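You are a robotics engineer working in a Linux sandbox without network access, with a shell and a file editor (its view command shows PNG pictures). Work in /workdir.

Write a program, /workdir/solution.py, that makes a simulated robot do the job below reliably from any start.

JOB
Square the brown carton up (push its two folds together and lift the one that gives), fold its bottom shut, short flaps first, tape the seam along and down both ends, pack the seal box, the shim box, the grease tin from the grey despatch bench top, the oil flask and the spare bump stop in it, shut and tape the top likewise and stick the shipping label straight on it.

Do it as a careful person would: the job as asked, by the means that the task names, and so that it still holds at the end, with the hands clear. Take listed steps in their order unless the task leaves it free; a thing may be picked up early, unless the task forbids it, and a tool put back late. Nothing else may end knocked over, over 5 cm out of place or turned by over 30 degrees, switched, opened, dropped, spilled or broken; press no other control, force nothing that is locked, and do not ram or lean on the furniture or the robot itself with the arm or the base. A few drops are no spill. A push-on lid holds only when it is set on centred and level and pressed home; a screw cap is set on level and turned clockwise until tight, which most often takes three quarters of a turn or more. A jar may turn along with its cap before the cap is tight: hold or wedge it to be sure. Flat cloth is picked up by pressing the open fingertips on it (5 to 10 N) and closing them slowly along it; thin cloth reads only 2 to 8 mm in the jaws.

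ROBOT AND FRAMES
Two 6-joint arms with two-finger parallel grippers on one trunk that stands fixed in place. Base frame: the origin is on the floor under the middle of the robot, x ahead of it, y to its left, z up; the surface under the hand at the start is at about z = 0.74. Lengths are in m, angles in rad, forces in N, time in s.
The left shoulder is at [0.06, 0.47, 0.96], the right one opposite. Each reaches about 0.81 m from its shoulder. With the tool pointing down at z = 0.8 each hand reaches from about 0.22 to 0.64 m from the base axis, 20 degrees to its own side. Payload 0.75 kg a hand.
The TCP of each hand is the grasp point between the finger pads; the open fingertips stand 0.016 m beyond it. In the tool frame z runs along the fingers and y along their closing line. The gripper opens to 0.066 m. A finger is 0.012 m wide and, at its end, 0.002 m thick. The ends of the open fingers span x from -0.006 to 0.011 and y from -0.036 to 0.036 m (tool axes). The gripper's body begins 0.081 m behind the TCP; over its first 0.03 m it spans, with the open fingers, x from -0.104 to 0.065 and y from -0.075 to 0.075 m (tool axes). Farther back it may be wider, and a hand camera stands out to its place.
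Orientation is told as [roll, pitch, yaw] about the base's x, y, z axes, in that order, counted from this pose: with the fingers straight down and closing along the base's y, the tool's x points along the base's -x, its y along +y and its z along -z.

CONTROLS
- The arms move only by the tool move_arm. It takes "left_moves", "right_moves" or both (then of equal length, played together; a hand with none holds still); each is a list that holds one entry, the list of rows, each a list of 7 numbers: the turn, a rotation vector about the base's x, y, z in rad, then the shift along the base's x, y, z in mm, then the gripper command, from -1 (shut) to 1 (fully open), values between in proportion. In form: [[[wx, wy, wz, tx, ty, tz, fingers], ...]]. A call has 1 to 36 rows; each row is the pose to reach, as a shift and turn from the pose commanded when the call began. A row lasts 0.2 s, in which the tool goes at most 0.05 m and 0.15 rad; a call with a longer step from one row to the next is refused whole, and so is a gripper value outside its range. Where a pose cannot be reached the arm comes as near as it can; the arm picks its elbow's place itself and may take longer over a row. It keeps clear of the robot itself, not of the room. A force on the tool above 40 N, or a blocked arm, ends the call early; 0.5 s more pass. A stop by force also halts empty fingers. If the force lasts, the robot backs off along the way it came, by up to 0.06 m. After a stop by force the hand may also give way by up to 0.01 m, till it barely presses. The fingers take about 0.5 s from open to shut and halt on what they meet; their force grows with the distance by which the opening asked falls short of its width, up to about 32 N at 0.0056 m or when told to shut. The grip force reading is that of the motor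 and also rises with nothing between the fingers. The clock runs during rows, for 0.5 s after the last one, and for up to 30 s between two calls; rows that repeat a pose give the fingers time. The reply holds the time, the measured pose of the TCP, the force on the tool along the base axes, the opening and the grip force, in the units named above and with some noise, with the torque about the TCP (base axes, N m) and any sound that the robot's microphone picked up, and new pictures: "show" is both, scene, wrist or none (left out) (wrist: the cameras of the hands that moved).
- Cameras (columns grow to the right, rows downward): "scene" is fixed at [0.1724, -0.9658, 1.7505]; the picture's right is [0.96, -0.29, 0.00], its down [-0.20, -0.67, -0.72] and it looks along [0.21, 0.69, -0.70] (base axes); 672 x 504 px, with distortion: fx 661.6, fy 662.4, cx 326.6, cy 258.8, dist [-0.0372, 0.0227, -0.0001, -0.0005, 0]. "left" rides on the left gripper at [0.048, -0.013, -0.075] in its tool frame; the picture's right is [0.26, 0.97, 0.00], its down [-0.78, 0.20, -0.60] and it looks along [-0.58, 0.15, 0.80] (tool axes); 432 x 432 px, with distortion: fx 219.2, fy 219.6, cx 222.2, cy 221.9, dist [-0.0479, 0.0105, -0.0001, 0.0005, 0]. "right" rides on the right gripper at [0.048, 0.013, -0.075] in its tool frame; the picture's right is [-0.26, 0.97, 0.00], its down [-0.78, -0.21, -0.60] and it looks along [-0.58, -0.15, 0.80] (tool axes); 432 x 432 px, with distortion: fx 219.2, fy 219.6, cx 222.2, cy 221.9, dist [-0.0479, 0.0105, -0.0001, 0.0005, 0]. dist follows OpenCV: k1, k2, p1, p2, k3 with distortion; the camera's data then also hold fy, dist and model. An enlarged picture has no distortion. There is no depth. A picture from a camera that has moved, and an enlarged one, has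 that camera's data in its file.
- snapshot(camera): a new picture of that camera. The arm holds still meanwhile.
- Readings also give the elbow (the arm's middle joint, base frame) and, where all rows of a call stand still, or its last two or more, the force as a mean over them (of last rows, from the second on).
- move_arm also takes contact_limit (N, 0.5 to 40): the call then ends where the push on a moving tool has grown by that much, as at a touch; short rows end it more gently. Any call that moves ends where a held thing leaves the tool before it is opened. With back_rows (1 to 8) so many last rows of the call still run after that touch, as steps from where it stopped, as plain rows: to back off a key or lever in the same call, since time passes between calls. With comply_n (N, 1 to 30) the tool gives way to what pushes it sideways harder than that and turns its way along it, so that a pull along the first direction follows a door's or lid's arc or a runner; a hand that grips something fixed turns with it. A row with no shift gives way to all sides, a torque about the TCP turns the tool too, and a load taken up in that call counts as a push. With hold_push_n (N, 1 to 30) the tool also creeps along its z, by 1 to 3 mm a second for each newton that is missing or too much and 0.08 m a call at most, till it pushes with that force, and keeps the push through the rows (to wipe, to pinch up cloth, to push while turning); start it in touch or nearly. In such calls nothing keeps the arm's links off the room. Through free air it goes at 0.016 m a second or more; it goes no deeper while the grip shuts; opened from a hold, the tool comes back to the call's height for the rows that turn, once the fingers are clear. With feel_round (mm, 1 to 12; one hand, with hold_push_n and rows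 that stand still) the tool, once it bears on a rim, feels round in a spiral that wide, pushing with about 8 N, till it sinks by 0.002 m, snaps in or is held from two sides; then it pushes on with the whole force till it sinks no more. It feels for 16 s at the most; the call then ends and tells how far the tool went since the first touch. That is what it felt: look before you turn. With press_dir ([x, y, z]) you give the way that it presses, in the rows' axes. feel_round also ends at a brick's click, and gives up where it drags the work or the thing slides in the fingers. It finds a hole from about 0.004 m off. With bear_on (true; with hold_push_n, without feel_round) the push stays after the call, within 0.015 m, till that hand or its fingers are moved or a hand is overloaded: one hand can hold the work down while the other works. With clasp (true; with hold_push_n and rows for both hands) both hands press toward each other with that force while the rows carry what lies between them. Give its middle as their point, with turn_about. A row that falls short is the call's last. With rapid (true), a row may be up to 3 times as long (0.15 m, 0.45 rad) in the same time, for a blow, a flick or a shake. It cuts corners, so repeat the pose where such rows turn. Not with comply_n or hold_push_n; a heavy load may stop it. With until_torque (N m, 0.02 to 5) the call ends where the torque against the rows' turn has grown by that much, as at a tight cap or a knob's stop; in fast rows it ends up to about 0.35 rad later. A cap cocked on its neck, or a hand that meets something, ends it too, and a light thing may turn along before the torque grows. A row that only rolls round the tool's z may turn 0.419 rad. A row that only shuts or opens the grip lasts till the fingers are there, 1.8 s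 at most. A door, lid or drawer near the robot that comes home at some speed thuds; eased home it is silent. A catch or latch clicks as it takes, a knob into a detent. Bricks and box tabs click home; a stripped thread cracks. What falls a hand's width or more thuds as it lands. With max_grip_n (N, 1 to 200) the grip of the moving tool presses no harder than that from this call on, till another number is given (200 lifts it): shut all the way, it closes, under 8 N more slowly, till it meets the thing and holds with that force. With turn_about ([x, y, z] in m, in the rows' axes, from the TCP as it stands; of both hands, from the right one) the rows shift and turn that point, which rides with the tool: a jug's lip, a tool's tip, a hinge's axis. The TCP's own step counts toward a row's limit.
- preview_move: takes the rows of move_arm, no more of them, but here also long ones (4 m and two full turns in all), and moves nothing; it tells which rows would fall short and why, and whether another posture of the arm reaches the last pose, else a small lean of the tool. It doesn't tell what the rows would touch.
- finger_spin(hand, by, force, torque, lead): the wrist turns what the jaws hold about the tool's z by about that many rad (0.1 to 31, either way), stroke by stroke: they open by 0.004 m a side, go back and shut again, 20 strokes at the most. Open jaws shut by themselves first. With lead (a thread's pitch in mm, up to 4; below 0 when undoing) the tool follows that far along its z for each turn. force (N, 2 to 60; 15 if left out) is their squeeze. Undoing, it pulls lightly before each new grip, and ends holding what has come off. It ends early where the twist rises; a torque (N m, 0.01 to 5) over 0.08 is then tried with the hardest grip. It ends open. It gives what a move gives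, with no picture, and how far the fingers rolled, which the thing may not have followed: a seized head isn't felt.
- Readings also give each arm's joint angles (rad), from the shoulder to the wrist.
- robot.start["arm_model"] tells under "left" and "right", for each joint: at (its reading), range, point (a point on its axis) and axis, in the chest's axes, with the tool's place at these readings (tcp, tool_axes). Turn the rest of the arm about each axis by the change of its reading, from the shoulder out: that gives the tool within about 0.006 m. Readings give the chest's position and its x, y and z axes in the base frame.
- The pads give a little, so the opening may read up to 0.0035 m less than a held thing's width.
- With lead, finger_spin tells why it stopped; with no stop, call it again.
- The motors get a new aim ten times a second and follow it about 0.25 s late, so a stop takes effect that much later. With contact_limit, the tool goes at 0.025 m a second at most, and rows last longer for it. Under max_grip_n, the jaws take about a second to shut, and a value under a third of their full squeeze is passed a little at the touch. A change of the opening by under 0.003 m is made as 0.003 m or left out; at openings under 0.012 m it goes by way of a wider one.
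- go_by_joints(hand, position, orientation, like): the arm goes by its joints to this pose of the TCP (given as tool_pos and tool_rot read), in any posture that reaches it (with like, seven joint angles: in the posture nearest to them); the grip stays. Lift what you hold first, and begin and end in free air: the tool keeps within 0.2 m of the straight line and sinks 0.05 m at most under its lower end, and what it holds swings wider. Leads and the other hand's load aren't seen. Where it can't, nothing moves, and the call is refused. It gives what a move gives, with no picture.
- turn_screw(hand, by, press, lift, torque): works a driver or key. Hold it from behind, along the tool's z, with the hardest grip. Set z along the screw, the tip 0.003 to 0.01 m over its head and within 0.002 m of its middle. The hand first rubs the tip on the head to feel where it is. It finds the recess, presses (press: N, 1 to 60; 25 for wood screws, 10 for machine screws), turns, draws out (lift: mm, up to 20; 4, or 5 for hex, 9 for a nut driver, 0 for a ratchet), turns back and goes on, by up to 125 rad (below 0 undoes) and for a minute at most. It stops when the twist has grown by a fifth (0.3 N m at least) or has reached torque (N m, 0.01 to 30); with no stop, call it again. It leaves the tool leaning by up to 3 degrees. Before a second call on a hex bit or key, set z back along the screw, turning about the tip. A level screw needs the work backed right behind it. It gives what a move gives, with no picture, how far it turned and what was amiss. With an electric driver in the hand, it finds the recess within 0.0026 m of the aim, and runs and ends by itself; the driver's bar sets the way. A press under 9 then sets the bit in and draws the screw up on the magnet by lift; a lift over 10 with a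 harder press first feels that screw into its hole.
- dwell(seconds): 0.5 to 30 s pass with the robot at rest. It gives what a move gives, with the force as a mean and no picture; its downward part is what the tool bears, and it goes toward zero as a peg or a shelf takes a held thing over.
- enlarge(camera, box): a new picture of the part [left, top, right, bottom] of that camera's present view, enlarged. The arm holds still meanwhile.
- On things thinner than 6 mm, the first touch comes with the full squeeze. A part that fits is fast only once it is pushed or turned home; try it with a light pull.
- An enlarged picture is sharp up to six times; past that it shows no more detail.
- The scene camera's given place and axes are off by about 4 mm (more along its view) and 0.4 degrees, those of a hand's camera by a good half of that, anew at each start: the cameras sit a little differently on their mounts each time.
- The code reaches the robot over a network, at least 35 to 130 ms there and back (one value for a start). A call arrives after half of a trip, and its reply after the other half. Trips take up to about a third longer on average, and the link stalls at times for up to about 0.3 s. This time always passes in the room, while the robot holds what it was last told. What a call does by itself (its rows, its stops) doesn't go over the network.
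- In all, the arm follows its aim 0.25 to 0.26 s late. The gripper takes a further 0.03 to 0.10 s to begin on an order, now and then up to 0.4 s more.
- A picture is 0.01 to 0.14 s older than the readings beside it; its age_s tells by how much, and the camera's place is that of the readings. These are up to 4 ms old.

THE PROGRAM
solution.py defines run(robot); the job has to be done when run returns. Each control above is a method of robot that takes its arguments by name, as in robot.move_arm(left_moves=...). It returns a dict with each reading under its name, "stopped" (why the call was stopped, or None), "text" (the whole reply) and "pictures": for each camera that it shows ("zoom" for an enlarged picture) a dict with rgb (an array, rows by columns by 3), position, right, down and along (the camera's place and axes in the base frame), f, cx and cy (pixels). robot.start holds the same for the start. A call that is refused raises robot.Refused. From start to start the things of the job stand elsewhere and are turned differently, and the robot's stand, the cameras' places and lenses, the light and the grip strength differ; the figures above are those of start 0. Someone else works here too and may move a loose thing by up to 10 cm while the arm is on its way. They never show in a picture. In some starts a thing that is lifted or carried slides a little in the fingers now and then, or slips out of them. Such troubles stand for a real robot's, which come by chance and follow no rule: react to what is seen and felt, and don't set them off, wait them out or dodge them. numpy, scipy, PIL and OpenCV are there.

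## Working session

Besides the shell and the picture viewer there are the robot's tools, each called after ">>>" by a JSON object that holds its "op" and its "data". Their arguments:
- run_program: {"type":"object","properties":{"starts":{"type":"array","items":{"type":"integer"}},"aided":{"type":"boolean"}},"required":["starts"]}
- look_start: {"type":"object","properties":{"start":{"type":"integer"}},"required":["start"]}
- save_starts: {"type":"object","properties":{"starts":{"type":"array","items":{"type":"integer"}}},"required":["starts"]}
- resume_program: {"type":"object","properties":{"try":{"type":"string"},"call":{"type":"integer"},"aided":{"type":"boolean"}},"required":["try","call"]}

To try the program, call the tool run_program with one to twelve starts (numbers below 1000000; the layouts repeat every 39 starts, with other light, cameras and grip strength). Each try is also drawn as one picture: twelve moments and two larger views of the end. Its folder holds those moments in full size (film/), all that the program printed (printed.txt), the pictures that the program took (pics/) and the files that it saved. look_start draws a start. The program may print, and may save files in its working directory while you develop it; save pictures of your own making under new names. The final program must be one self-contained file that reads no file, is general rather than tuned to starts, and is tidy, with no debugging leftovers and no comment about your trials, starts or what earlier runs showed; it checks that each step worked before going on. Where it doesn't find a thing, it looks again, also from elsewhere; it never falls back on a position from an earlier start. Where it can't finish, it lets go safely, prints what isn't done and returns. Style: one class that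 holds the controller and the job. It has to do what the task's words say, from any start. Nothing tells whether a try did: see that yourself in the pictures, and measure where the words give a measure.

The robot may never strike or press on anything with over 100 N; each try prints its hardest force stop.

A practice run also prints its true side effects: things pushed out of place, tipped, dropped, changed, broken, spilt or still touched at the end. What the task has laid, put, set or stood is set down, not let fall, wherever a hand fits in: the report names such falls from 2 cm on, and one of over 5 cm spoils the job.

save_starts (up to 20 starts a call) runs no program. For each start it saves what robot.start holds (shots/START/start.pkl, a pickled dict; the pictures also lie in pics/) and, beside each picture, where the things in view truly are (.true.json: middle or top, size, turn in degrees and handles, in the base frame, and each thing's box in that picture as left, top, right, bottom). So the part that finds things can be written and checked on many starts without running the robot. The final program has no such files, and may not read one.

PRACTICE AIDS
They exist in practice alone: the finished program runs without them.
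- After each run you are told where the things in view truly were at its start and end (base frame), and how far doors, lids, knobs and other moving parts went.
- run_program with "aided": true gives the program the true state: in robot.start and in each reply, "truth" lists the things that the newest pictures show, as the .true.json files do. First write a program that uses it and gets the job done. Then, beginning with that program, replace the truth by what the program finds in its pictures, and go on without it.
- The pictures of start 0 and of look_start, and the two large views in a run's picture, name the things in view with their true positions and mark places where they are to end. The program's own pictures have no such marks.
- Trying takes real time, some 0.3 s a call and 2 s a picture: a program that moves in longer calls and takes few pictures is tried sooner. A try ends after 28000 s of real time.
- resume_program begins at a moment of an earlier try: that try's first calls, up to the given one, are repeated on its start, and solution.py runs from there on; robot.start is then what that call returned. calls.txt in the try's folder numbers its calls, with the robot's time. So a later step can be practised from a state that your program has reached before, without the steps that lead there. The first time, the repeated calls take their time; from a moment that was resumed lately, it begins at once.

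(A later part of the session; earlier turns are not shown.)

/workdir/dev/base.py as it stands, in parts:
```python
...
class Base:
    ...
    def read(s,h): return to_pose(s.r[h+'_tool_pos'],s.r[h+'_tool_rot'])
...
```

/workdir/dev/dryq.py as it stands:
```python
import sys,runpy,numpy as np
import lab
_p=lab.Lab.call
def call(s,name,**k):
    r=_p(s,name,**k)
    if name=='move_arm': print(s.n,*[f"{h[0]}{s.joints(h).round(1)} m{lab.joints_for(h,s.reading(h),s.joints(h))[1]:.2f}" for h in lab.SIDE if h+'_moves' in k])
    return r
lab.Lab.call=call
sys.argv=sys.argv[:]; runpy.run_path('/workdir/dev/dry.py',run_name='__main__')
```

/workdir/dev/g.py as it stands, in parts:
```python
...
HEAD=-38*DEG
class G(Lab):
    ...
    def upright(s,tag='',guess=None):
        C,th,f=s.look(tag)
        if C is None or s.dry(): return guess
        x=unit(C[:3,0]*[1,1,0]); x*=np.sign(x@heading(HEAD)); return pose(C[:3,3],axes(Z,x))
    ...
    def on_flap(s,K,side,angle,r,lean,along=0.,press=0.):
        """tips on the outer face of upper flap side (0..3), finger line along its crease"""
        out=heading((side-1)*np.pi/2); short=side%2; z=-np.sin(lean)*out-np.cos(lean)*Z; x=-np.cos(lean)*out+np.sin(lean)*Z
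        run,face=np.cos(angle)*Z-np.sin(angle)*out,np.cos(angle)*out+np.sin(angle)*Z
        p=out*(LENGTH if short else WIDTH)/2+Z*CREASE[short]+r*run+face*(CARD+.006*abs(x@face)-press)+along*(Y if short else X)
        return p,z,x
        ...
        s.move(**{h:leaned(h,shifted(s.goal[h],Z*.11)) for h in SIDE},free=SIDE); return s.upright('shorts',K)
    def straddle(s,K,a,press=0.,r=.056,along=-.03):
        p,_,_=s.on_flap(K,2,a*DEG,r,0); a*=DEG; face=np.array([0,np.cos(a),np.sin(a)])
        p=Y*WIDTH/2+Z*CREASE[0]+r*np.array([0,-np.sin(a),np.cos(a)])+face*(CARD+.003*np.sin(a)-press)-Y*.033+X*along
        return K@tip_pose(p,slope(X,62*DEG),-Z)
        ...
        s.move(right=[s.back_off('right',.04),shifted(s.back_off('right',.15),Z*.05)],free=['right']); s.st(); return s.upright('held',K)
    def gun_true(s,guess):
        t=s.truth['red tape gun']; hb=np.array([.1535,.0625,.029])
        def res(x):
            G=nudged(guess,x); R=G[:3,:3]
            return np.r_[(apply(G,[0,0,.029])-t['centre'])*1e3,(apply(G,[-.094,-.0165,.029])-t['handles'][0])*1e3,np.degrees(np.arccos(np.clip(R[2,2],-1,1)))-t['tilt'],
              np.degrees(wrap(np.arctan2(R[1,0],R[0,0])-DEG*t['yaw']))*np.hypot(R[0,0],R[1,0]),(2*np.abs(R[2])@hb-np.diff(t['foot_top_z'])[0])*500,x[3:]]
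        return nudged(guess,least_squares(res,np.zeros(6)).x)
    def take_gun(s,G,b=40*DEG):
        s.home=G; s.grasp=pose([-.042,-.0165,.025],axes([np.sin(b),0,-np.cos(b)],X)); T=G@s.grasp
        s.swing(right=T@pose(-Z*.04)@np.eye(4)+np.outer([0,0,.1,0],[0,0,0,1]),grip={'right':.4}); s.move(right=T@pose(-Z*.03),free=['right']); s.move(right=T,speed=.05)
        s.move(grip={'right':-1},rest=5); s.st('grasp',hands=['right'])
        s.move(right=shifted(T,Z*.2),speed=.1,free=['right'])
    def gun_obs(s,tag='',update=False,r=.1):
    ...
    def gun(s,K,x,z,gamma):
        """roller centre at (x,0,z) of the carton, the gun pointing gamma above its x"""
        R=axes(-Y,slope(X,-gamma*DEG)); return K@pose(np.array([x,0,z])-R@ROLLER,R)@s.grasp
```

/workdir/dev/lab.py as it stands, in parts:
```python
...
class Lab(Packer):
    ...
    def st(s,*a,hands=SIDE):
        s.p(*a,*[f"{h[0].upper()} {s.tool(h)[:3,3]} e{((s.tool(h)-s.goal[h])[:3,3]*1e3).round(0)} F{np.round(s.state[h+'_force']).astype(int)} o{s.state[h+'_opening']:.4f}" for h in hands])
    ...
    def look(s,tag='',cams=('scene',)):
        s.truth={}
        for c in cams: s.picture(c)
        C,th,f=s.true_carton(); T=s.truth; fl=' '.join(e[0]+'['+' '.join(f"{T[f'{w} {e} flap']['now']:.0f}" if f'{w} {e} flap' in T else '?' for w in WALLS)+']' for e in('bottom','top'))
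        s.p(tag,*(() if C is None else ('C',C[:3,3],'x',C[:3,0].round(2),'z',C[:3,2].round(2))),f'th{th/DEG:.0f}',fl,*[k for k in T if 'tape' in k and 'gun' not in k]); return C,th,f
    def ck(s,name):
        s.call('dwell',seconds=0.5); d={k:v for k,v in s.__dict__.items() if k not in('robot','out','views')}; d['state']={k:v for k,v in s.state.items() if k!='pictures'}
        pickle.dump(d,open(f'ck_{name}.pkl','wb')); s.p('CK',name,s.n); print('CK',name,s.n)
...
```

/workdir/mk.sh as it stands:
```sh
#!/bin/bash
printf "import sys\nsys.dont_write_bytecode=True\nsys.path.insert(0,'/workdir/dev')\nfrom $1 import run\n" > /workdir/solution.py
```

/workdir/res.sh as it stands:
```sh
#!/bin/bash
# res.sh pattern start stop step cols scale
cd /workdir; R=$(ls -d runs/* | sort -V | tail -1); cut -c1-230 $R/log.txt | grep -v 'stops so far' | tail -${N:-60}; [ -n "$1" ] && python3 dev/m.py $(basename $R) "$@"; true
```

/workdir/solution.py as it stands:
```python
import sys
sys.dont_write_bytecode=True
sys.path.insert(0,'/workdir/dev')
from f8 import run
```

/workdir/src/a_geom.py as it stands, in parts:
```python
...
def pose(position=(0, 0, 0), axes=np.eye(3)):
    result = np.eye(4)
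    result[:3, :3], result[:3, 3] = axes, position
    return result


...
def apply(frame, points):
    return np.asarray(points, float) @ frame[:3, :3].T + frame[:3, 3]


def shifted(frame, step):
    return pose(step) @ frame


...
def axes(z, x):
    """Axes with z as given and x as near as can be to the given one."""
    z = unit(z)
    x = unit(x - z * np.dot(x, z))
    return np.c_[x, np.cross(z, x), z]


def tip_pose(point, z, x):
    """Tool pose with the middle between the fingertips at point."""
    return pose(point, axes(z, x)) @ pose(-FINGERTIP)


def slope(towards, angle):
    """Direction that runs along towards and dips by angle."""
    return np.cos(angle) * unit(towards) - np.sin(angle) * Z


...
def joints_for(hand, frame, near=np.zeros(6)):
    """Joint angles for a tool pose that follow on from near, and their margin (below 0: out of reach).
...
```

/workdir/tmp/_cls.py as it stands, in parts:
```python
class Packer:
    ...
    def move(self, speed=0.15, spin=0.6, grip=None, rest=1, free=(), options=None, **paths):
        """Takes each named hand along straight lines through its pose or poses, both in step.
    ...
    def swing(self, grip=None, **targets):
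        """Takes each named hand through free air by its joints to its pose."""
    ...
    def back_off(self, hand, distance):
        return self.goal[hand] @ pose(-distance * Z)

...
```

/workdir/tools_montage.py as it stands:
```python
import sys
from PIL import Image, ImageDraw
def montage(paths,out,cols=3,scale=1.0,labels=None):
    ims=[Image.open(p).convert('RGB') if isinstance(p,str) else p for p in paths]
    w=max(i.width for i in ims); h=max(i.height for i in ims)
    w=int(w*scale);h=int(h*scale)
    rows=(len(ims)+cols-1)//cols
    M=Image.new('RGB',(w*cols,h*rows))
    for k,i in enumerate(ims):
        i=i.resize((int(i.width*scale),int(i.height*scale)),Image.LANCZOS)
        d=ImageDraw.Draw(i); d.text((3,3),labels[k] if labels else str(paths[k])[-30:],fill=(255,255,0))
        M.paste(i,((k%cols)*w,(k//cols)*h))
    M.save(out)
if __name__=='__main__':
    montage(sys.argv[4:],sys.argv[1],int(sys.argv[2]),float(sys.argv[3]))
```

>>> {"op": "resume_program", "data": {"try": "030_start21", "call": 76, "aided": true}}

```text
start 21: the program ran to its end; ended at 154 s after 32 calls; force stops 0; side effects: w carton back bottom is still touched; w gun is still touched; picture: runs/032_start21/film.png
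truly, at the start (base frame, m): brown carton middle [0.37, -0.065, 0.742], turned -90.0 degrees; seal box middle [0.255, 0.235, 0.756], turned -87.0 degrees; brown carton inside top [0.325, -0.065, 0.828], turned -90.0 degrees; shim box middle [0.565, 0.08, 0.751], turned 93.0 degrees; grease tin middle [0.33, 0.135, 0.753], turned -80.0 degrees; oil flask middle [0.34, 0.243, 0.755], turned -93.0 degrees; spare bump stop middle [0.433, 0.264, 0.76], turned -16.0 degrees; shipping label middle [0.525, 0.195, 0.815], turned -90.0 degrees; brown carton left wall middle [0.37, -0.03, 0.749], turned to 2.0 degrees (shut 90.0, open 0.0); brown carton left bottom flap middle [0.28, -0.03, 0.749], turned to 0.0 degrees (shut 90.0, open 0.0); brown carton front bottom flap middle [0.276, -0.065, 0.742], turned to 0.0 degrees (shut 90.0, open 0.0); brown carton left top flap middle [0.46, -0.03, 0.749], turned to 0.0 degrees (shut 90.0, open 0.0); brown carton front top flap middle [0.464, -0.065, 0.742], turned to 0.0 degrees (shut 90.0, open 0.0); brown carton back wall middle [0.37, -0.235, 0.752], turned to 178.0 degrees (shut 90.0, open 0.0); brown carton back bottom flap middle [0.276, -0.235, 0.752], turned to 0.0 degrees (shut 90.0, open 0.0); brown carton back top flap middle [0.464, -0.235, 0.752], turned to 0.0 degrees (shut 90.0, open 0.0)
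truly, at the end (base frame, m): brown carton middle [0.329, -0.187, 0.876], turned -25.0 degrees; seal box middle [0.255, 0.235, 0.756], turned -87.0 degrees; shim box middle [0.565, 0.08, 0.751], turned 93.0 degrees; oil flask middle [0.34, 0.255, 0.755], turned -93.0 degrees; spare bump stop middle [0.433, 0.264, 0.76], turned -16.0 degrees; shipping label middle [0.525, 0.195, 0.815], turned -90.0 degrees; brown carton back bottom flap middle [0.383, -0.064, 0.945], turned to 65.3 degrees (shut 90.0, open 0.0); brown carton left bottom flap middle [0.294, -0.073, 0.924], turned to 89.0 degrees (shut 90.0, open 0.0); red tape gun middle [0.556, -0.187, 1.138], turned 43.0 degrees; brown carton front bottom flap middle [0.339, -0.166, 0.964], turned to 32.3 degrees (shut 90.0, open 0.0); brown carton back wall middle [0.4, -0.028, 0.876], turned to 88.6 degrees (shut 90.0, open 0.0); brown carton right bottom flap middle [0.435, -0.142, 0.925], turned to 87.7 degrees (shut 90.0, open 0.0); brown carton right wall middle [0.475, -0.16, 0.876], turned to 91.4 degrees (shut 90.0, open 0.0); brown carton front top flap middle [0.33, -0.186, 0.783], turned to 2.4 degrees (shut 90.0, open 0.0); brown carton right top flap middle [0.475, -0.16, 0.786], turned to -0.0 degrees (shut 90.0, open 0.0); label feeder middle [0.551, 0.195, 0.777], turned -90.0 degrees
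truly, parts that move: brown carton left wall turns from 90 (shut) to 0 (open) degrees: 2 at the start, 2 to 91.4 on the way, 91.4 at the end; brown carton left bottom flap turns from 90 (shut) to 0 (open) degrees: 0 at the start, 0 to 140.8 on the way, 89 at the end; brown carton front bottom flap turns from 90 (shut) to 0 (open) degrees: 0 at the start, 0 to 65.6 on the way, 32.3 at the end; brown carton left top flap turns from 90 (shut) to 0 (open) degrees: 0 at the start, 0 to 2.8 on the way, 2.8 at the end; brown carton front top flap turns from 90 (shut) to 0 (open) degrees: 0 at the start, -1.9 to 2.4 on the way, 2.4 at the end; brown carton back wall turns from 90 (shut) to 0 (open) degrees: 178 at the start, 88.6 to 178 on the way, 88.6 at the end; brown carton back bottom flap turns from 90 (shut) to 0 (open) degrees: 0 at the start, 0 to 65.3 on the way, 65.3 at the end; brown carton back top flap turns from 90 (shut) to 0 (open) degrees: 0 at the start, -7.8 to 2.2 on the way, -7.8 at the end
CK shorts 83
CK longs 96
CK gun 108
```

```bash
cd /workdir; N=110 ./res.sh; ls runs/032*/pics | tail -8; cat dev/m.py
```

```text
[78 110] L [ 0.284 -0.037  0.89 ] e[ 8. -0. 11.] F[  7 -13   2] o0.0658 R [ 0.411 -0.136  0.884] e[-7. 10.  4.] F[-10  -2   4] o0.0661
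[79 110] short 155 C [ 0.347 -0.089  0.876] x [ 0.8 -0.6 -0. ] z [0. 0. 1.] th89 b[1 142 0 141] t[-1 -0 2 3]
[82 114] shorts C [ 0.348 -0.09   0.876] x [ 0.8  -0.59 -0.  ] z [0. 0. 1.] th89 b[1 84 0 83] t[-1 -0 2 3]
[83 115] CK shorts 83
[86 123] L [ 0.358 -0.029  0.998] e[18. 12.  2.] F[-4 17 -2] o0.0661 R [ 0.346 -0.176  0.994] e[ 2. -5. -1.] F[ -8 -11   0] o0.0658
[87 123] long 30 C [ 0.373 -0.087  0.876] x [ 0.9  -0.45 -0.  ] z [-0. -0.  1.] th89 b[11 84 11 83] t[-1 -0 2 3]
[88 124] L [ 0.365 -0.037  0.993] e[39. 23. 12.] F[-4 22  9] o0.0661 R [ 0.362 -0.161  0.981] e[  4. -10.   7.] F[-13 -19  10] o0.0658
[89 124] long 60 C [ 0.387 -0.081  0.876] x [ 0.9  -0.44 -0.  ] z [ 0. -0.  1.] th90 b[26 84 26 84] t[-2 -0 2 3]
[90 126] L [ 0.365 -0.043  0.962] e[48. 29. 14.] F[ 5 14 17] o0.0648 R [ 0.37  -0.15   0.962] e[ 6. -7. 13.] F[ -5 -11  20] o0.0658
[91 126] long 90 C [ 0.386 -0.087  0.876] x [ 0.91 -0.42 -0.  ] z [ 0. -0.  1.] th90 b[63 88 48 88] t[2 -0 -2 3]
[92 127] L [ 0.366 -0.043  0.96 ] e[49. 29. 19.] F[ 2 21 20] o0.0640 R [ 0.37  -0.15   0.961] e[ 7. -7. 15.] F[ -6 -13  23] o0.0655
[93 127]  C [ 0.386 -0.087  0.876] x [ 0.91 -0.42 -0.  ] z [0. 0. 1.] th90 b[66 88 51 88] t[2 -0 -2 3]
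[94 129] L [ 0.342 -0.062  0.958] e[25.  9. 17.] F[ 2  7 13] o0.0661 R [ 0.327 -0.196  1.133] e[ 1. -2.  2.] F[ 0  2 -4] o0.0661
[95 129] held C [ 0.365 -0.107  0.875] x [ 0.9  -0.43 -0.  ] z [0. 0. 1.] th91 b[32 87 58 88] t[? ? -8 3]
[96 131] CK longs 96
[100 143] grasp R [ 0.36  -0.521  0.767] e[ 2. -2.  2.] F[-3  1  4] o0.0220
[103 146] lifted roller [ 0.339 -0.313  0.049] slip [ -0.  -0.  -1.  -0. -12.  -1.] L [ 0.341 -0.064  0.956] e[24.  8. 15.] F[ 4  3 12] o0.0661 R [ 0.357 -0.519  0.962] e[-2. -1. -3.] F[  2  -1 -12] o0.0217
[105 153] up roller [0.168 0.036 0.12 ] slip [ -0.   0.  -2.  -1. -13.  -0.] L [ 0.34  -0.064  0.955] e[24.  8. 14.] F[ 4  3 11] o0.0661 R [ 0.537 -0.181  1.179] e[ 1.  2. -2.] F[-13  -5 -12] o0.0217
[107 153]  C [ 0.365 -0.108  0.876] x [ 0.9  -0.43  0.  ] z [0. 0. 1.] th91 b[32 88 65 89] t[2 ? -8 3]
[108 154] CK gun 108
125_zoom.json
125_zoom.png
127_zoom.json
127_zoom.png
128_left.json
128_left.png
129_right.json
129_right.png
import sys,glob,os
sys.path.insert(0,'/workdir')
from tools_montage import montage
# usage: m.py run pattern start stop step cols scale
run=sys.argv[1]; fs=sorted(glob.glob(f'/workdir/runs/{run}*/pics/*{sys.argv[2]}*.png'))
a,b,st,cols=map(int,sys.argv[3:7]); fs=fs[a:b:st]
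montage(fs,'/workdir/tmp/m1.png',cols,float(sys.argv[7]),[os.path.basename(f)[:-4] for f in fs])
```

```bash
cd /workdir; python3 dev/m.py 032 scene -7 100 1 3 0.75; ls runs/032*/pics | grep png
```

```text
098_scene.png
101_scene.png
107_scene.png
109_scene.png
111_scene.png
113_scene.png
115_scene.png
124_scene.png
125_zoom.png
127_zoom.png
128_left.png
129_right.png
```

View /workdir/tmp/m1.png

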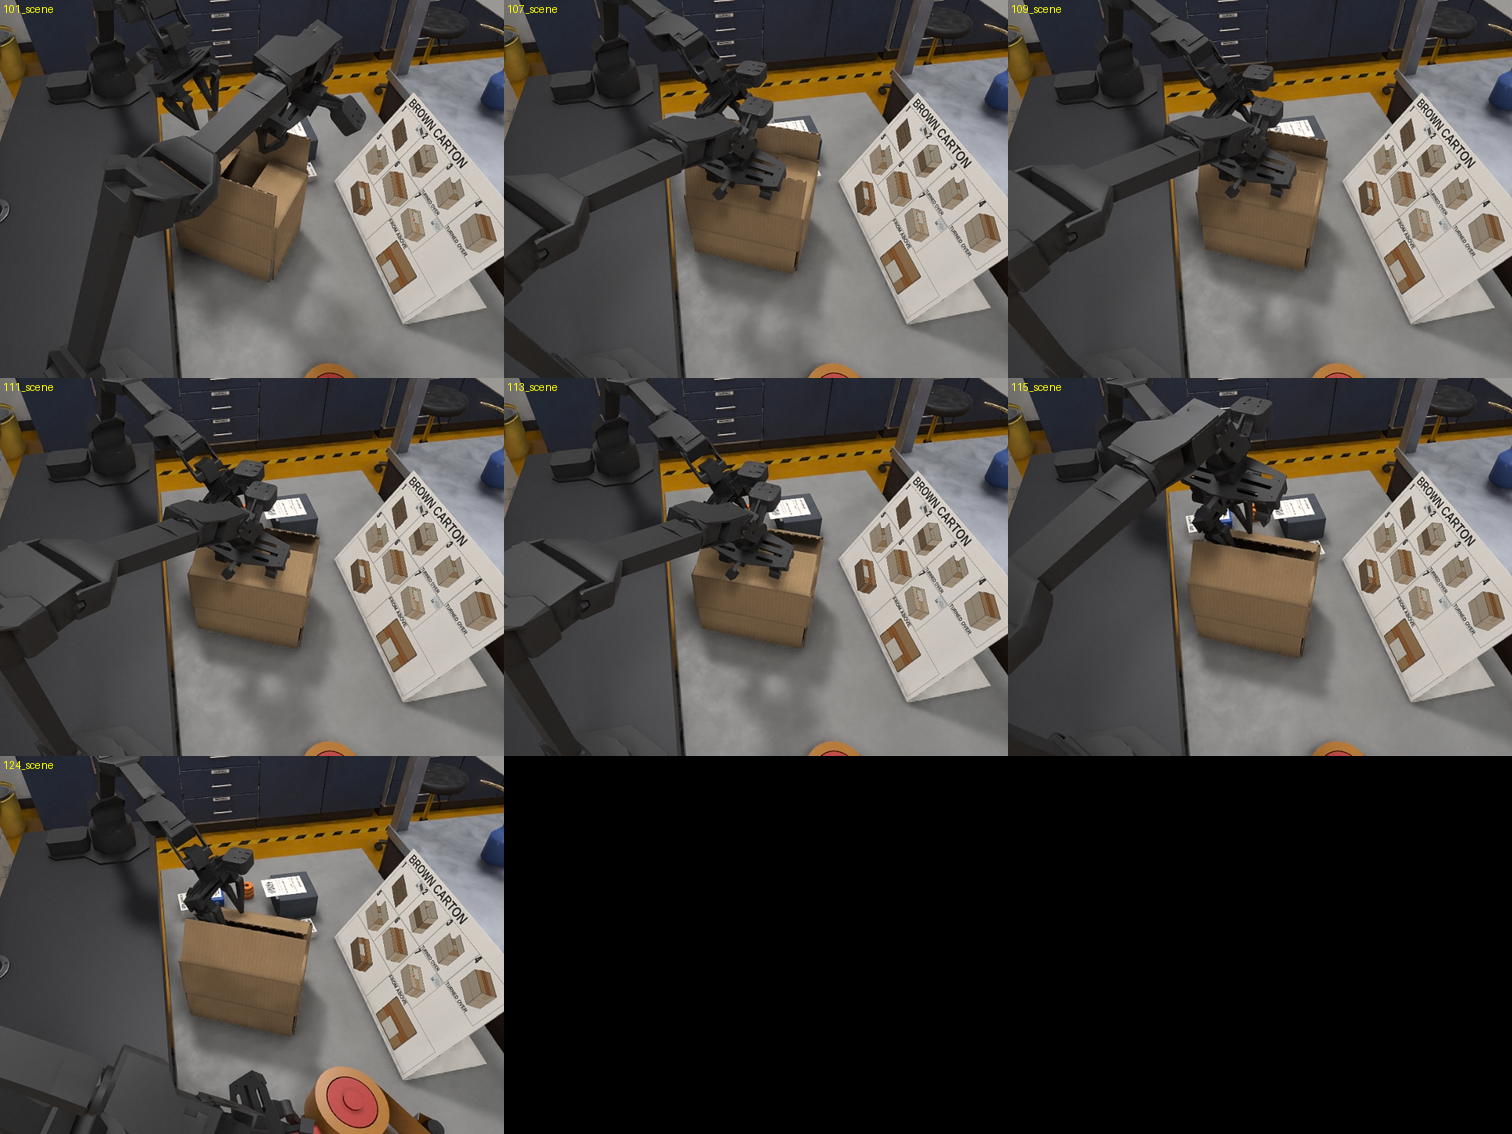

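```bash
cd /workdir; cat > dev/body.py <<'E'
from lab import *
from scipy.spatial import cKDTree
def box(lo,hi,d=.008):
    g=[np.linspace(a,b,max(2,int((b-a)/d)+1)) for a,b in zip(lo,hi)]; return np.stack(np.meshgrid(*g),-1).reshape(-1,3)
def hand_points(o=.066):
    P=[box([-.018,-.075,-.095],[.018,.075,-.07]),box([.04,-.025,-.092],[.065,.025,-.068]),box([-.115,-.021,-.135],[-.04,.021,-.092]),box([-.04,-.027,-.14],[.015,.027,-.07]),box([-.028,-.028,-.23],[.028,.028,-.14])]
    for z in np.arange(-.07,.017,.006):
        w=np.interp(z,[-.042,.016],[.025,.006]); t=np.interp(z,[-.04,.016],[.026,.002])
        for s in(1,-1): P.append(box([.0025-w,0,z],[.0025+w,t,z])[::1]*[1,s,1]+[0,s*o/2,0])
    return np.vstack(P)
def gun_points():
    P=[box([-.153,-.027,.011],[-.025,-.006,.047]),box([-.03,-.04,0],[.14,.0,.004])]
    for c,r,z in(((.036,.010),.0525,(.005,.053)),((.1415,-.05),.012,(.003,.055))):
        P+= [np.array([[c[0]+r*np.cos(a),c[1]+r*np.sin(a),h] for a in np.arange(0,6.28,.008/r) for h in np.linspace(*z,7)])]
    return np.vstack(P)
def gap(A,B): d,i=cKDTree(A).query(B); k=d.argmin(); return d[k],B[k]
E
cat > tmp/lf.py <<'E'
import sys; sys.path.insert(0,'/workdir/dev')
from g import *
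from body import *
s=G.__new__(G); K=pose([.345,-.095,TABLE+.136],rot(Z*HEAD))
def left(a,lean,along,up):
    rho=min(30,90-a)*DEG; a*=DEG; R=rot(-X*rho)@axes(slope(X,(90-lean)*DEG),up*Z)
    p=Y*WIDTH/2+Z*CREASE[0]+.056*np.array([0,-np.sin(a),np.cos(a)])+CARD*np.array([0,np.cos(a),np.sin(a)])+X*along+rot(-X*rho)@(-.033*Y)
    return K@pose(p,R)@pose(-FINGERTIP)
def right(a,lean,along): return K@tip_pose(*s.on_flap(K,0,a*DEG,.06,lean*DEG,along=along)[:2],-Z)
H=hand_points()
for ll,la,up,rl,ra in((45,-.02,-1,35,.015),(45,-.02,1,35,.015),(55,-.02,-1,35,.015),(55,-.035,-1,35,.0),(55,-.035,-1,45,.0),(55,-.035,1,35,.0)):
    print(ll,la,up,rl,ra,*[f"| {gap(apply(left(a,ll,la,up),H),apply(right(a,rl,ra),H))[0]*1e3:.0f} {joints_for('left',left(a,ll,la,up))[1]:.2f} {joints_for('right',right(a,rl,ra))[1]:.2f}" for a in(0,30,60,90)],joints_for('left',left(90,ll,la,up))[0].round(1))
E
python3 tmp/lf.py
```

```text
45 -0.02 -1 35 0.015 | 117 0.15 0.42 | 59 0.13 0.40 | 15 0.08 0.33 | 2 0.46 0.25 [ 1.3  0.5  1.4 -0.7  0.7  1. ]
45 -0.02 1 35 0.015 | 119 0.13 0.42 | 59 0.11 0.40 | 15 0.07 0.33 | 2 0.45 0.25 [ 1.3  0.5  1.4 -0.7  0.6 -2.1]
55 -0.02 -1 35 0.015 | 118 -0.11 0.42 | 58 -0.08 0.40 | 13 -0.07 0.33 | 2 0.35 0.25 [ 1.3  0.5  1.5 -1.2  0.6  1.5]
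55 -0.035 -1 35 0.0 | 118 -0.12 0.42 | 58 -0.08 0.40 | 13 -0.06 0.33 | 2 0.36 0.25 [ 1.3  0.5  1.6 -1.2  0.6  1.6]
55 -0.035 -1 45 0.0 | 118 -0.12 0.17 | 58 -0.08 0.14 | 18 -0.06 0.07 | 1 0.36 -0.03 [ 1.3  0.5  1.6 -1.2  0.6  1.6]
55 -0.035 1 35 0.0 | 118 -0.13 0.42 | 58 -0.08 0.40 | 13 -0.05 0.33 | 2 0.36 0.25 [ 1.3  0.5  1.6 -1.2  0.6 -1.6]
```

```bash
cd /workdir; cat > dev/f9.py <<'E'
from g import *
def run(robot):
    s=G(robot,resume=('032','shorts')); K=s.K
    def at(h,a,press=0.,r=.06):
        p,z,x=s.on_flap(K,1+SIDE[h],a*DEG,r,25*DEG,press=press); return K@tip_pose(p,z,x*SIDE[h])
    s.swing(**{h:shifted(at(h,0,-.025),Z*.06) for h in SIDE}); s.move(**{h:at(h,0,-.012) for h in SIDE},free=SIDE); s.st()
    for a in range(0,100,10):
        s.move(**{h:at(h,a) for h in SIDE},speed=.04,rest=3); s.st(); s.look(f'long {a}')
E
./mk.sh f9; cd dev; python3 dryq.py f9 032 shorts | tail -12
```

```text
Trouble the left arm cannot reach [0.42 0.01 1.06] [('run', 6)]
```

>>> {"op": "resume_program", "data": {"try": "032_start21", "call": 83, "aided": true}}

```text
start 21: the program crashed; ended at 115 s after 0 calls; force stops 0; side effects: none; picture: runs/033_start21/film.png
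truly, at the start (base frame, m): brown carton middle [0.37, -0.065, 0.742], turned -90.0 degrees; seal box middle [0.255, 0.235, 0.756], turned -87.0 degrees; brown carton inside top [0.325, -0.065, 0.828], turned -90.0 degrees; shim box middle [0.565, 0.08, 0.751], turned 93.0 degrees; grease tin middle [0.33, 0.135, 0.753], turned -80.0 degrees; oil flask middle [0.34, 0.243, 0.755], turned -93.0 degrees; spare bump stop middle [0.433, 0.264, 0.76], turned -16.0 degrees; shipping label middle [0.525, 0.195, 0.815], turned -90.0 degrees; brown carton left wall middle [0.37, -0.03, 0.749], turned to 2.0 degrees (shut 90.0, open 0.0); brown carton left bottom flap middle [0.28, -0.03, 0.749], turned to 0.0 degrees (shut 90.0, open 0.0); brown carton front bottom flap middle [0.276, -0.065, 0.742], turned to 0.0 degrees (shut 90.0, open 0.0); brown carton left top flap middle [0.46, -0.03, 0.749], turned to 0.0 degrees (shut 90.0, open 0.0); brown carton front top flap middle [0.464, -0.065, 0.742], turned to 0.0 degrees (shut 90.0, open 0.0); brown carton back wall middle [0.37, -0.235, 0.752], turned to 178.0 degrees (shut 90.0, open 0.0); brown carton back bottom flap middle [0.276, -0.235, 0.752], turned to 0.0 degrees (shut 90.0, open 0.0); brown carton back top flap middle [0.464, -0.235, 0.752], turned to 0.0 degrees (shut 90.0, open 0.0)
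truly, at the end (base frame, m): brown carton middle [0.295, -0.159, 0.876], turned -36.0 degrees; brown carton inside top [0.347, -0.089, 0.921], turned -36.0 degrees; shim box middle [0.565, 0.08, 0.751], turned 93.0 degrees; spare bump stop middle [0.433, 0.264, 0.76], turned -16.0 degrees; shipping label middle [0.525, 0.195, 0.815], turned -90.0 degrees; brown carton right bottom flap middle [0.411, -0.136, 0.928], turned to 84.0 degrees (shut 90.0, open 0.0); brown carton left bottom flap middle [0.284, -0.043, 0.929], turned to 82.9 degrees (shut 90.0, open 0.0); brown carton front bottom flap middle [0.296, -0.158, 0.97], turned to 1.2 degrees (shut 90.0, open 0.0); brown carton back bottom flap middle [0.4, -0.02, 0.97], turned to 0.0 degrees (shut 90.0, open 0.0); brown carton right wall middle [0.445, -0.162, 0.876], turned to 89.4 degrees (shut 90.0, open 0.0); brown carton left wall middle [0.25, -0.017, 0.876], turned to 89.4 degrees (shut 90.0, open 0.0); brown carton back wall middle [0.4, -0.02, 0.876], turned to 90.6 degrees (shut 90.0, open 0.0); brown carton right top flap middle [0.445, -0.162, 0.787], turned to -0.0 degrees (shut 90.0, open 0.0); brown carton front top flap middle [0.295, -0.16, 0.783], turned to -1.0 degrees (shut 90.0, open 0.0); brown carton back top flap middle [0.399, -0.021, 0.783], turned to 1.6 degrees (shut 90.0, open 0.0); leaflet middle [0.729, -0.17, 0.873], turned -90.0 degrees
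truly, parts that move: brown carton left wall turns from 90 (shut) to 0 (open) degrees: 2 at the start, 2 to 89.4 on the way, 89.4 at the end; brown carton left bottom flap turns from 90 (shut) to 0 (open) degrees: 0 at the start, 0 to 140.8 on the way, 82.9 at the end; brown carton front bottom flap turns from 90 (shut) to 0 (open) degrees: 0 at the start, 0 to 1.2 on the way, 1.2 at the end; brown carton left top flap turns from 90 (shut) to 0 (open) degrees: 0 at the start, 0 to 2.8 on the way, 2.8 at the end; brown carton front top flap turns from 90 (shut) to 0 (open) degrees: 0 at the start, -1 to 0 on the way, -1 at the end; brown carton back wall turns from 90 (shut) to 0 (open) degrees: 178 at the start, 90.6 to 178 on the way, 90.6 at the end; brown carton back bottom flap turns from 90 (shut) to 0 (open) degrees: 0 at the start, 0 to 0 on the way, 0 at the end; brown carton back top flap turns from 90 (shut) to 0 (open) degrees: 0 at the start, 0 to 1.7 on the way, 1.6 at the end
Traceback (most recent call last):
  File "/workdir/dev/f9.py", line 6, in run
    s.swing(**{h:shifted(at(h,0,-.025),Z*.06) for h in SIDE}); s.move(**{h:at(h,0,-.012) for h in SIDE},free=SIDE); s.st()
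    ~~~~~~~^^^^^^^^^^^^^^^^^^^^^^^^^^^^^^^^^^^^^^^^^^^^^^^^^^
  File "/workdir/tmp/_cls.py", line 105, in swing
    start, end = self.aim[hand], self.solve(hand, frame, np.zeros(6))
                                 ~~~~~~~~~~^^^^^^^^^^^^^^^^^^^^^^^^^^
  File "/workdir/tmp/_cls.py", line 38, in solve
    raise Trouble(f"the {hand} arm cannot reach {frame[:3, 3].round(2)}")
lab.Trouble: the left arm cannot reach [0.42 0.01 1.06]
```

```bash
cd /workdir; N=110 ./res.sh scene 0 100 2 3 0.75
```

```text
Traceback (most recent call last):
  File "/workdir/dev/m.py", line 7, in <module>
    montage(fs,'/workdir/tmp/m1.png',cols,float(sys.argv[7]),[os.path.basename(f)[:-4] for f in fs])
    ~~~~~~~^^^^^^^^^^^^^^^^^^^^^^^^^^^^^^^^^^^^^^^^^^^^^^^^^^^^^^^^^^^^^^^^^^^^^^^^^^^^^^^^^^^^^^^^^
  File "/workdir/tools_montage.py", line 5, in montage
    w=max(i.width for i in ims); h=max(i.height for i in ims)
ValueError: max() iterable argument is empty
```

```bash
cd /workdir; cat > tmp/lf.py <<'E'
import sys; sys.path.insert(0,'/workdir/dev')
from g import *
from body import *
s=G.__new__(G); K=pose([.345,-.095,TABLE+.136],rot(Z*HEAD))
def left(a,lean,along,up):
    rho=np.interp(a,[0,55,90],[5,25,0])*DEG; a*=DEG; R=rot(-X*rho)@axes(slope(X,(90-lean)*DEG),up*Z)
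    p=Y*WIDTH/2+Z*CREASE[0]+.056*np.array([0,-np.sin(a),np.cos(a)])+CARD*np.array([0,np.cos(a),np.sin(a)])+X*along+rot(-X*rho)@(-.033*Y)
    return K@pose(p,R)@pose(-FINGERTIP)
def right(a,lean,along,l2):
    p,z,x=s.on_flap(K,0,a*DEG,.056,lean*DEG,along=along); return K@tip_pose(p,rot(Y*l2*DEG)@z,-X)
H=hand_points(); H0=hand_points(0)
for ll,la,up,rl,ra,l2 in((45,-.01,-1,20,.01,20),(45,-.01,1,20,.01,20),(45,-.015,-1,20,.015,25),(50,-.015,-1,20,.015,25),(50,-.015,-1,10,.015,25)):
    print(ll,la,up,rl,ra,*[f"| {gap(apply(left(a,ll,la,up),H),apply(right(a,rl,ra,l2),H0))[0]*1e3:.0f} {joints_for('left',left(a,ll,la,up))[1]:.2f} {joints_for('right',right(a,rl,ra,l2))[1]:.2f}" for a in(0,30,60,75,90)],joints_for('right',right(90,rl,ra,l2))[0].round(1))
E
python3 tmp/lf.py
```

```text
45 -0.01 -1 20 0.01 | 91 0.41 0.83 | 58 0.30 0.82 | 18 0.20 0.78 | 11 0.33 0.74 | 12 0.47 0.71 [0.7 0.1 1.9 0.5 0.9 1. ]
45 -0.01 1 20 0.01 | 91 0.40 0.83 | 58 0.29 0.82 | 18 0.19 0.78 | 11 0.32 0.74 | 12 0.46 0.71 [0.7 0.1 1.9 0.5 0.9 1. ]
45 -0.015 -1 20 0.015 | 102 0.40 0.88 | 62 0.29 0.87 | 27 0.20 0.82 | 23 0.33 0.79 | 22 0.46 0.76 [0.7 0.2 1.8 0.6 1.  0.9]
50 -0.015 -1 20 0.015 | 106 0.31 0.88 | 62 0.19 0.87 | 28 0.10 0.82 | 23 0.25 0.79 | 22 0.39 0.76 [0.7 0.2 1.8 0.6 1.  0.9]
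50 -0.015 -1 10 0.015 | 95 0.31 0.93 | 59 0.19 0.93 | 26 0.10 0.96 | 24 0.25 0.97 | 22 0.39 0.95 [0.7 0.3 1.7 0.5 1.2 1.1]
```

```bash
cd /workdir; python3 - <<'E'
s=open('dev/g.py').read()
a=s.index("    def straddle"); b=s.index("    def gun_true")
s=s[:a]+'''    def straddle(s,K,a,press=0.,along=-.015,lean=48):
        roll=rot(-X*np.interp(a,[0,55,90],[5,25,0])*DEG); p=s.on_flap(K,2,a*DEG,.054,0,along,press)[0]-.006*abs(np.cos(a*DEG))*np.array([0,np.cos(a*DEG),np.sin(a*DEG)])
        return K@pose(p+roll@(-.033*Y),roll@axes(slope(X,(90-lean)*DEG),-Z))@pose(-FINGERTIP)
    def long_flaps(s,K,step=10):
        def right(a,press=0.):
            p,z,x=s.on_flap(K,0,a*DEG,.056,12*DEG,along=.015,press=press+.004*np.cos(a*DEG)); return K@tip_pose(p,rot(Y*25*DEG)@z,-X)
        s.swing(left=shifted(s.straddle(K,0,-.02),Z*.06),right=shifted(right(0,-.03),Z*.06),grip={'right':-1}); s.move(left=s.straddle(K,0,-.012),right=right(0,-.012),free=SIDE)
        for a in range(0,91,step):
            s.move(left=s.straddle(K,a,.004*(a>0)),right=right(a,.004*(a>0)),speed=.05,rest=2); s.st(); s.look(f'long {a}')
        s.move(left=s.straddle(K,90,.012),right=right(90,.005),speed=.03); s.st(); s.look()
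        s.move(right=[s.back_off('right',.04),shifted(s.back_off('right',.12),Z*.02)],free=['right']); s.st(); return s.upright('held',K)
'''+s[b:]
open('dev/g.py','w').write(s)
E
cat > dev/f9.py <<'E'
from g import *
def run(robot):
    s=G(robot,resume=('032','shorts'))
    s.K=s.long_flaps(s.K); s.ck('longs')
E
./mk.sh f9; cd dev; python3 dryq.py f9 032 shorts | tail -12
```

```text
90 l[ 1.1  0.3  1.6 -0.5  0.4  1. ] m0.23 r[0.6 0.1 1.7 0.5 1.3 1.1] m0.93
92 l[ 1.1  0.3  1.6 -0.5  0.4  1. ] m0.18 r[0.6 0.1 1.7 0.5 1.3 1.1] m0.93
94 l[ 1.1  0.3  1.6 -0.4  0.3  1. ] m0.12 r[0.6 0.2 1.7 0.5 1.3 1.1] m0.94
96 l[ 1.1  0.3  1.6 -0.4  0.3  1. ] m0.06 r[0.6 0.2 1.6 0.5 1.2 1.1] m0.96
98 l[ 1.1  0.4  1.6 -0.5  0.3  1.1] m0.09 r[0.6 0.2 1.6 0.5 1.2 1.1] m0.98
100 l[ 1.2  0.4  1.5 -0.6  0.4  1.2] m0.19 r[0.7 0.3 1.6 0.5 1.2 1.1] m0.97
102 l[ 1.2  0.5  1.5 -0.8  0.5  1.2] m0.29 r[0.7 0.3 1.7 0.5 1.2 1. ] m0.95
104 l[ 1.3  0.5  1.5 -0.8  0.6  1.2] m0.39 r[0.7 0.3 1.7 0.5 1.2 1. ] m0.94
106 l[ 1.3  0.5  1.5 -0.9  0.6  1.3] m0.37 r[0.7 0.3 1.7 0.5 1.2 1. ] m0.94
108 r[0.5 0.2 1.4 0.5 1.6 1.1] m0.63
CK longs 110
dry ok 138.9
```

>>> {"op": "resume_program", "data": {"try": "032_start21", "call": 83, "aided": true}}

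```text
start 21: the program ran to its end; ended at 141 s after 27 calls; force stops 0; side effects: w carton back bottom is still touched; w carton front bottom is still touched; picture: runs/034_start21/film.png
truly, at the start (base frame, m): brown carton middle [0.37, -0.065, 0.742], turned -90.0 degrees; seal box middle [0.255, 0.235, 0.756], turned -87.0 degrees; brown carton inside top [0.325, -0.065, 0.828], turned -90.0 degrees; shim box middle [0.565, 0.08, 0.751], turned 93.0 degrees; grease tin middle [0.33, 0.135, 0.753], turned -80.0 degrees; oil flask middle [0.34, 0.243, 0.755], turned -93.0 degrees; spare bump stop middle [0.433, 0.264, 0.76], turned -16.0 degrees; shipping label middle [0.525, 0.195, 0.815], turned -90.0 degrees; brown carton left wall middle [0.37, -0.03, 0.749], turned to 2.0 degrees (shut 90.0, open 0.0); brown carton left bottom flap middle [0.28, -0.03, 0.749], turned to 0.0 degrees (shut 90.0, open 0.0); brown carton front bottom flap middle [0.276, -0.065, 0.742], turned to 0.0 degrees (shut 90.0, open 0.0); brown carton left top flap middle [0.46, -0.03, 0.749], turned to 0.0 degrees (shut 90.0, open 0.0); brown carton front top flap middle [0.464, -0.065, 0.742], turned to 0.0 degrees (shut 90.0, open 0.0); brown carton back wall middle [0.37, -0.235, 0.752], turned to 178.0 degrees (shut 90.0, open 0.0); brown carton back bottom flap middle [0.276, -0.235, 0.752], turned to 0.0 degrees (shut 90.0, open 0.0); brown carton back top flap middle [0.464, -0.235, 0.752], turned to 0.0 degrees (shut 90.0, open 0.0)
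truly, at the end (base frame, m): brown carton middle [0.305, -0.159, 0.876], turned -35.0 degrees; brown carton inside top [0.355, -0.088, 0.921], turned -35.0 degrees; shim box middle [0.565, 0.08, 0.751], turned 93.0 degrees; oil flask middle [0.34, 0.255, 0.755], turned -93.0 degrees; spare bump stop middle [0.433, 0.264, 0.76], turned -16.0 degrees; shipping label middle [0.525, 0.195, 0.815], turned -90.0 degrees; brown carton front bottom flap middle [0.33, -0.124, 0.927], turned to 89.6 degrees (shut 90.0, open 0.0); brown carton left bottom flap middle [0.291, -0.044, 0.923], turned to 90.0 degrees (shut 90.0, open 0.0); brown carton back bottom flap middle [0.382, -0.054, 0.927], turned to 90.3 degrees (shut 90.0, open 0.0); brown carton right bottom flap middle [0.42, -0.134, 0.923], turned to 90.0 degrees (shut 90.0, open 0.0); brown carton left wall middle [0.256, -0.018, 0.876], turned to 89.3 degrees (shut 90.0, open 0.0); brown carton back wall middle [0.407, -0.018, 0.876], turned to 90.7 degrees (shut 90.0, open 0.0); brown carton right wall middle [0.455, -0.159, 0.876], turned to 89.3 degrees (shut 90.0, open 0.0); brown carton front top flap middle [0.305, -0.159, 0.783], turned to 0.6 degrees (shut 90.0, open 0.0); brown carton back top flap middle [0.407, -0.018, 0.783], turned to -0.4 degrees (shut 90.0, open 0.0); brown carton right top flap middle [0.455, -0.159, 0.787], turned to -0.0 degrees (shut 90.0, open 0.0)
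truly, parts that move: brown carton left wall turns from 90 (shut) to 0 (open) degrees: 2 at the start, 2 to 89.9 on the way, 89.3 at the end; brown carton left bottom flap turns from 90 (shut) to 0 (open) degrees: 0 at the start, 0 to 90 on the way, 90 at the end; brown carton front bottom flap turns from 90 (shut) to 0 (open) degrees: 0 at the start, 0 to 90 on the way, 89.6 at the end; brown carton left top flap turns from 90 (shut) to 0 (open) degrees: 0 at the start, 0 to 0 on the way, 0 at the end; brown carton front top flap turns from 90 (shut) to 0 (open) degrees: 0 at the start, -2.1 to 0.6 on the way, 0.6 at the end; brown carton back wall turns from 90 (shut) to 0 (open) degrees: 178 at the start, 90.1 to 178 on the way, 90.7 at the end; brown carton back bottom flap turns from 90 (shut) to 0 (open) degrees: 0 at the start, 0 to 90.3 on the way, 90.3 at the end; brown carton back top flap turns from 90 (shut) to 0 (open) degrees: 0 at the start, -0.5 to 2.2 on the way, -0.4 at the end
CK longs 110
```

```bash
cd /workdir; N=110 ./res.sh scene 0 100 2 3 0.75
```

```text
[86 123] L [ 0.363 -0.028  0.998] e[2. 1. 1.] F[-4 10 -1] o0.0661 R [ 0.311 -0.18   0.996] e[-0. -1. -0.] F[-7 -6 -3] o0.0000
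[87 123] long 0 C [ 0.35  -0.087  0.876] x [ 0.82 -0.57  0.  ] z [-0.  0.  1.] th88 b[2 84 1 83] t[-1 -0 2 ?]
[88 125] L [ 0.363 -0.033  0.999] e[9. 5. 1.] F[-3 11  2] o0.0661 R [ 0.322 -0.172  0.996] e[ 3. -5. -0.] F[-8 -9 -2] o0.0000
[89 125] long 10 C [ 0.352 -0.09   0.876] x [ 0.83 -0.57  0.  ] z [0. 0. 1.] th89 b[10 84 6 83] t[-1 -0 1 ?]
[90 126] L [ 0.365 -0.035  0.997] e[16. 10.  0.] F[3 1 6] o0.0661 R [ 0.328 -0.166  0.995] e[ 3. -7.  1.] F[-4 -9  2] o0.0000
[91 126] long 20 C [ 0.353 -0.089  0.876] x [ 0.83 -0.56  0.  ] z [0. 0. 1.] th89 b[15 84 11 83] t[-1 -0 2 ?]
[92 128] L [ 0.367 -0.038  0.997] e[22. 13.  2.] F[1 6 8] o0.0661 R [ 0.334 -0.16   0.991] e[ 3. -8.  2.] F[ -9 -12   3] o0.0000
[93 128] long 30 C [ 0.356 -0.088  0.876] x [ 0.82 -0.58  0.  ] z [-0.  0.  1.] th90 b[23 84 16 84] t[-1 -0 2 ?]
[94 129] L [ 0.366 -0.041  0.996] e[25. 15.  5.] F[1 6 9] o0.0661 R [ 0.339 -0.154  0.989] e[ 3. -8.  6.] F[ -9 -16   8] o0.0000
[95 129] long 40 C [ 0.358 -0.085  0.876] x [ 0.82 -0.58  0.  ] z [-0.  0.  1.] th90 b[28 84 26 84] t[-2 -0 2 ?]
[96 131] L [ 0.361 -0.047  0.994] e[23. 13.  8.] F[2 3 8] o0.0661 R [ 0.344 -0.147  0.98 ] e[ 4. -7.  4.] F[ -8 -10   3] o0.0000
[97 131] long 50 C [ 0.356 -0.089  0.876] x [ 0.82 -0.58  0.  ] z [-0.  0.  1.] th90 b[46 87 35 87] t[0 -0 -0 ?]
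[98 132] L [ 0.357 -0.054  0.987] e[22. 11. 10.] F[-2 14  5] o0.0661 R [ 0.348 -0.142  0.972] e[ 4. -6.  5.] F[ -7 -10   4] o0.0000
[99 132] long 60 C [ 0.356 -0.089  0.876] x [ 0.82 -0.58  0.  ] z [-0. -0.  1.] th89 b[57 88 47 88] t[1 ? -0 ?]
[100 134] L [ 0.352 -0.062  0.977] e[21.  8. 11.] F[ 1 11  5] o0.0661 R [ 0.35  -0.137  0.963] e[ 4. -5.  5.] F[-7 -9  4] o0.0000
[101 134] long 70 C [ 0.356 -0.089  0.876] x [ 0.82 -0.58  0.  ] z [-0.  0.  1.] th89 b[68 88 58 89] t[1 -0 -0 ?]
[102 135] L [ 0.334 -0.074  0.962] e[7. 0. 9.] F[-1  9  6] o0.0661 R [ 0.353 -0.134  0.955] e[ 5. -4.  6.] F[ 1 -2  8] o0.0000
[103 135] long 80 C [ 0.357 -0.088  0.876] x [ 0.82 -0.58  0.  ] z [-0.  0.  1.] th89 b[78 89 77 89] t[-0 -0 ? ?]
[104 136] L [ 0.328 -0.078  0.949] e[ 2. -2.  9.] F[-2  8  5] o0.0661 R [ 0.353 -0.133  0.947] e[ 6. -3.  6.] F[ 2 -1  9] o0.0000
[105 136] long 90 C [ 0.357 -0.088  0.876] x [ 0.82 -0.58  0.  ] z [-0.  0.  1.] th89 b[86 90 87 90] t[-0 -0 0 ?]
[106 138] L [ 0.327 -0.08   0.945] e[ 1. -4. 14.] F[-1  0 12] o0.0661 R [ 0.352 -0.132  0.944] e[ 4. -3.  4.] F[3 1 6] o0.0000
[107 138]  C [ 0.356 -0.088  0.876] x [ 0.82 -0.58  0.  ] z [-0.  0.  1.] th89 b[90 90 90 90] t[0 -0 0 ?]
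[108 140] L [ 0.327 -0.081  0.945] e[ 1. -5. 14.] F[ 0  0 11] o0.0661 R [ 0.373 -0.179  1.068] e[-0. -0.  2.] F[ 1  1 -4] o0.0000
[109 140] held C [ 0.356 -0.089  0.876] x [ 0.82 -0.58  0.  ] z [-0.  0.  1.] th89 b[90 90 90 90] t[1 -0 -0 ?]
[110 141] CK longs 110
```

```bash
cd /workdir
cat > dev/f10.py <<'E'
from g import *
def run(robot):
    s=G(robot,resume=('034','longs')); K=s.K
    s.move(right=shifted(s.goal['right'],[0,-.15,0]),free=['right'])
    s.take_gun(pose([0.399,-0.498,0.74],rot(Z*5*DEG))); s.gun_obs('lifted',True)
    s.swing(right=s.gun(K,.17,.12,-85)); s.gun_obs('up',True); s.move(right=s.gun(K,.16,.0,-85),free=['right']); s.gun_obs('low',True); s.look('',['left']); s.ck('gun')
    for a in((.135,0,-85),(.125,0,-85),(.125,.025,-85),(.125,.05,-85),(.118,.058,-80),(.09,.056,-75),(.05,.056,-75)):
        s.move(right=s.gun(K,*a),speed=.04); s.gun_obs(str(a)); s.look('',['left'])
E
./mk.sh f10; cd dev; python3 dryq.py f10 034 longs | tail -16
```

```text
112 r[-0.4 -0.3  2.7  1.4  0.4  1.4] m0.15
113 r[-0.4  0.2  2.8  2.6  0.6  0.1] m0.34
114 r[-0.3  0.4  2.7  2.7  0.7  0. ] m0.35
115 r[-0.3  0.4  2.7  2.7  0.7  0. ] m0.35
116 r[-0.3 -0.5  2.5  0.6  0.6  2.3] m0.35
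119 r[ 0.4  0.1  1.3  0.5  0.9 -0.7] m0.72
121 r[ 0.4  0.1  1.7  0.6  0.6 -0.9] m0.43
CK gun 124
125 r[ 0.5  0.   1.7  0.6  0.6 -0.8] m0.40
128 r[ 0.5  0.   1.7  0.5  0.6 -0.8] m0.38
131 r[ 0.5  0.   1.7  0.5  0.7 -0.7] m0.46
134 r[ 0.5  0.   1.6  0.4  0.7 -0.7] m0.53
137 r[ 0.6 -0.   1.6  0.3  0.7 -0.6] m0.48
140 r[ 0.8 -0.1  1.7 -0.   0.6 -0.3] m0.41
143 r[ 0.9 -0.1  1.7 -0.2  0.6 -0.1] m0.43
dry ok 174.2
```

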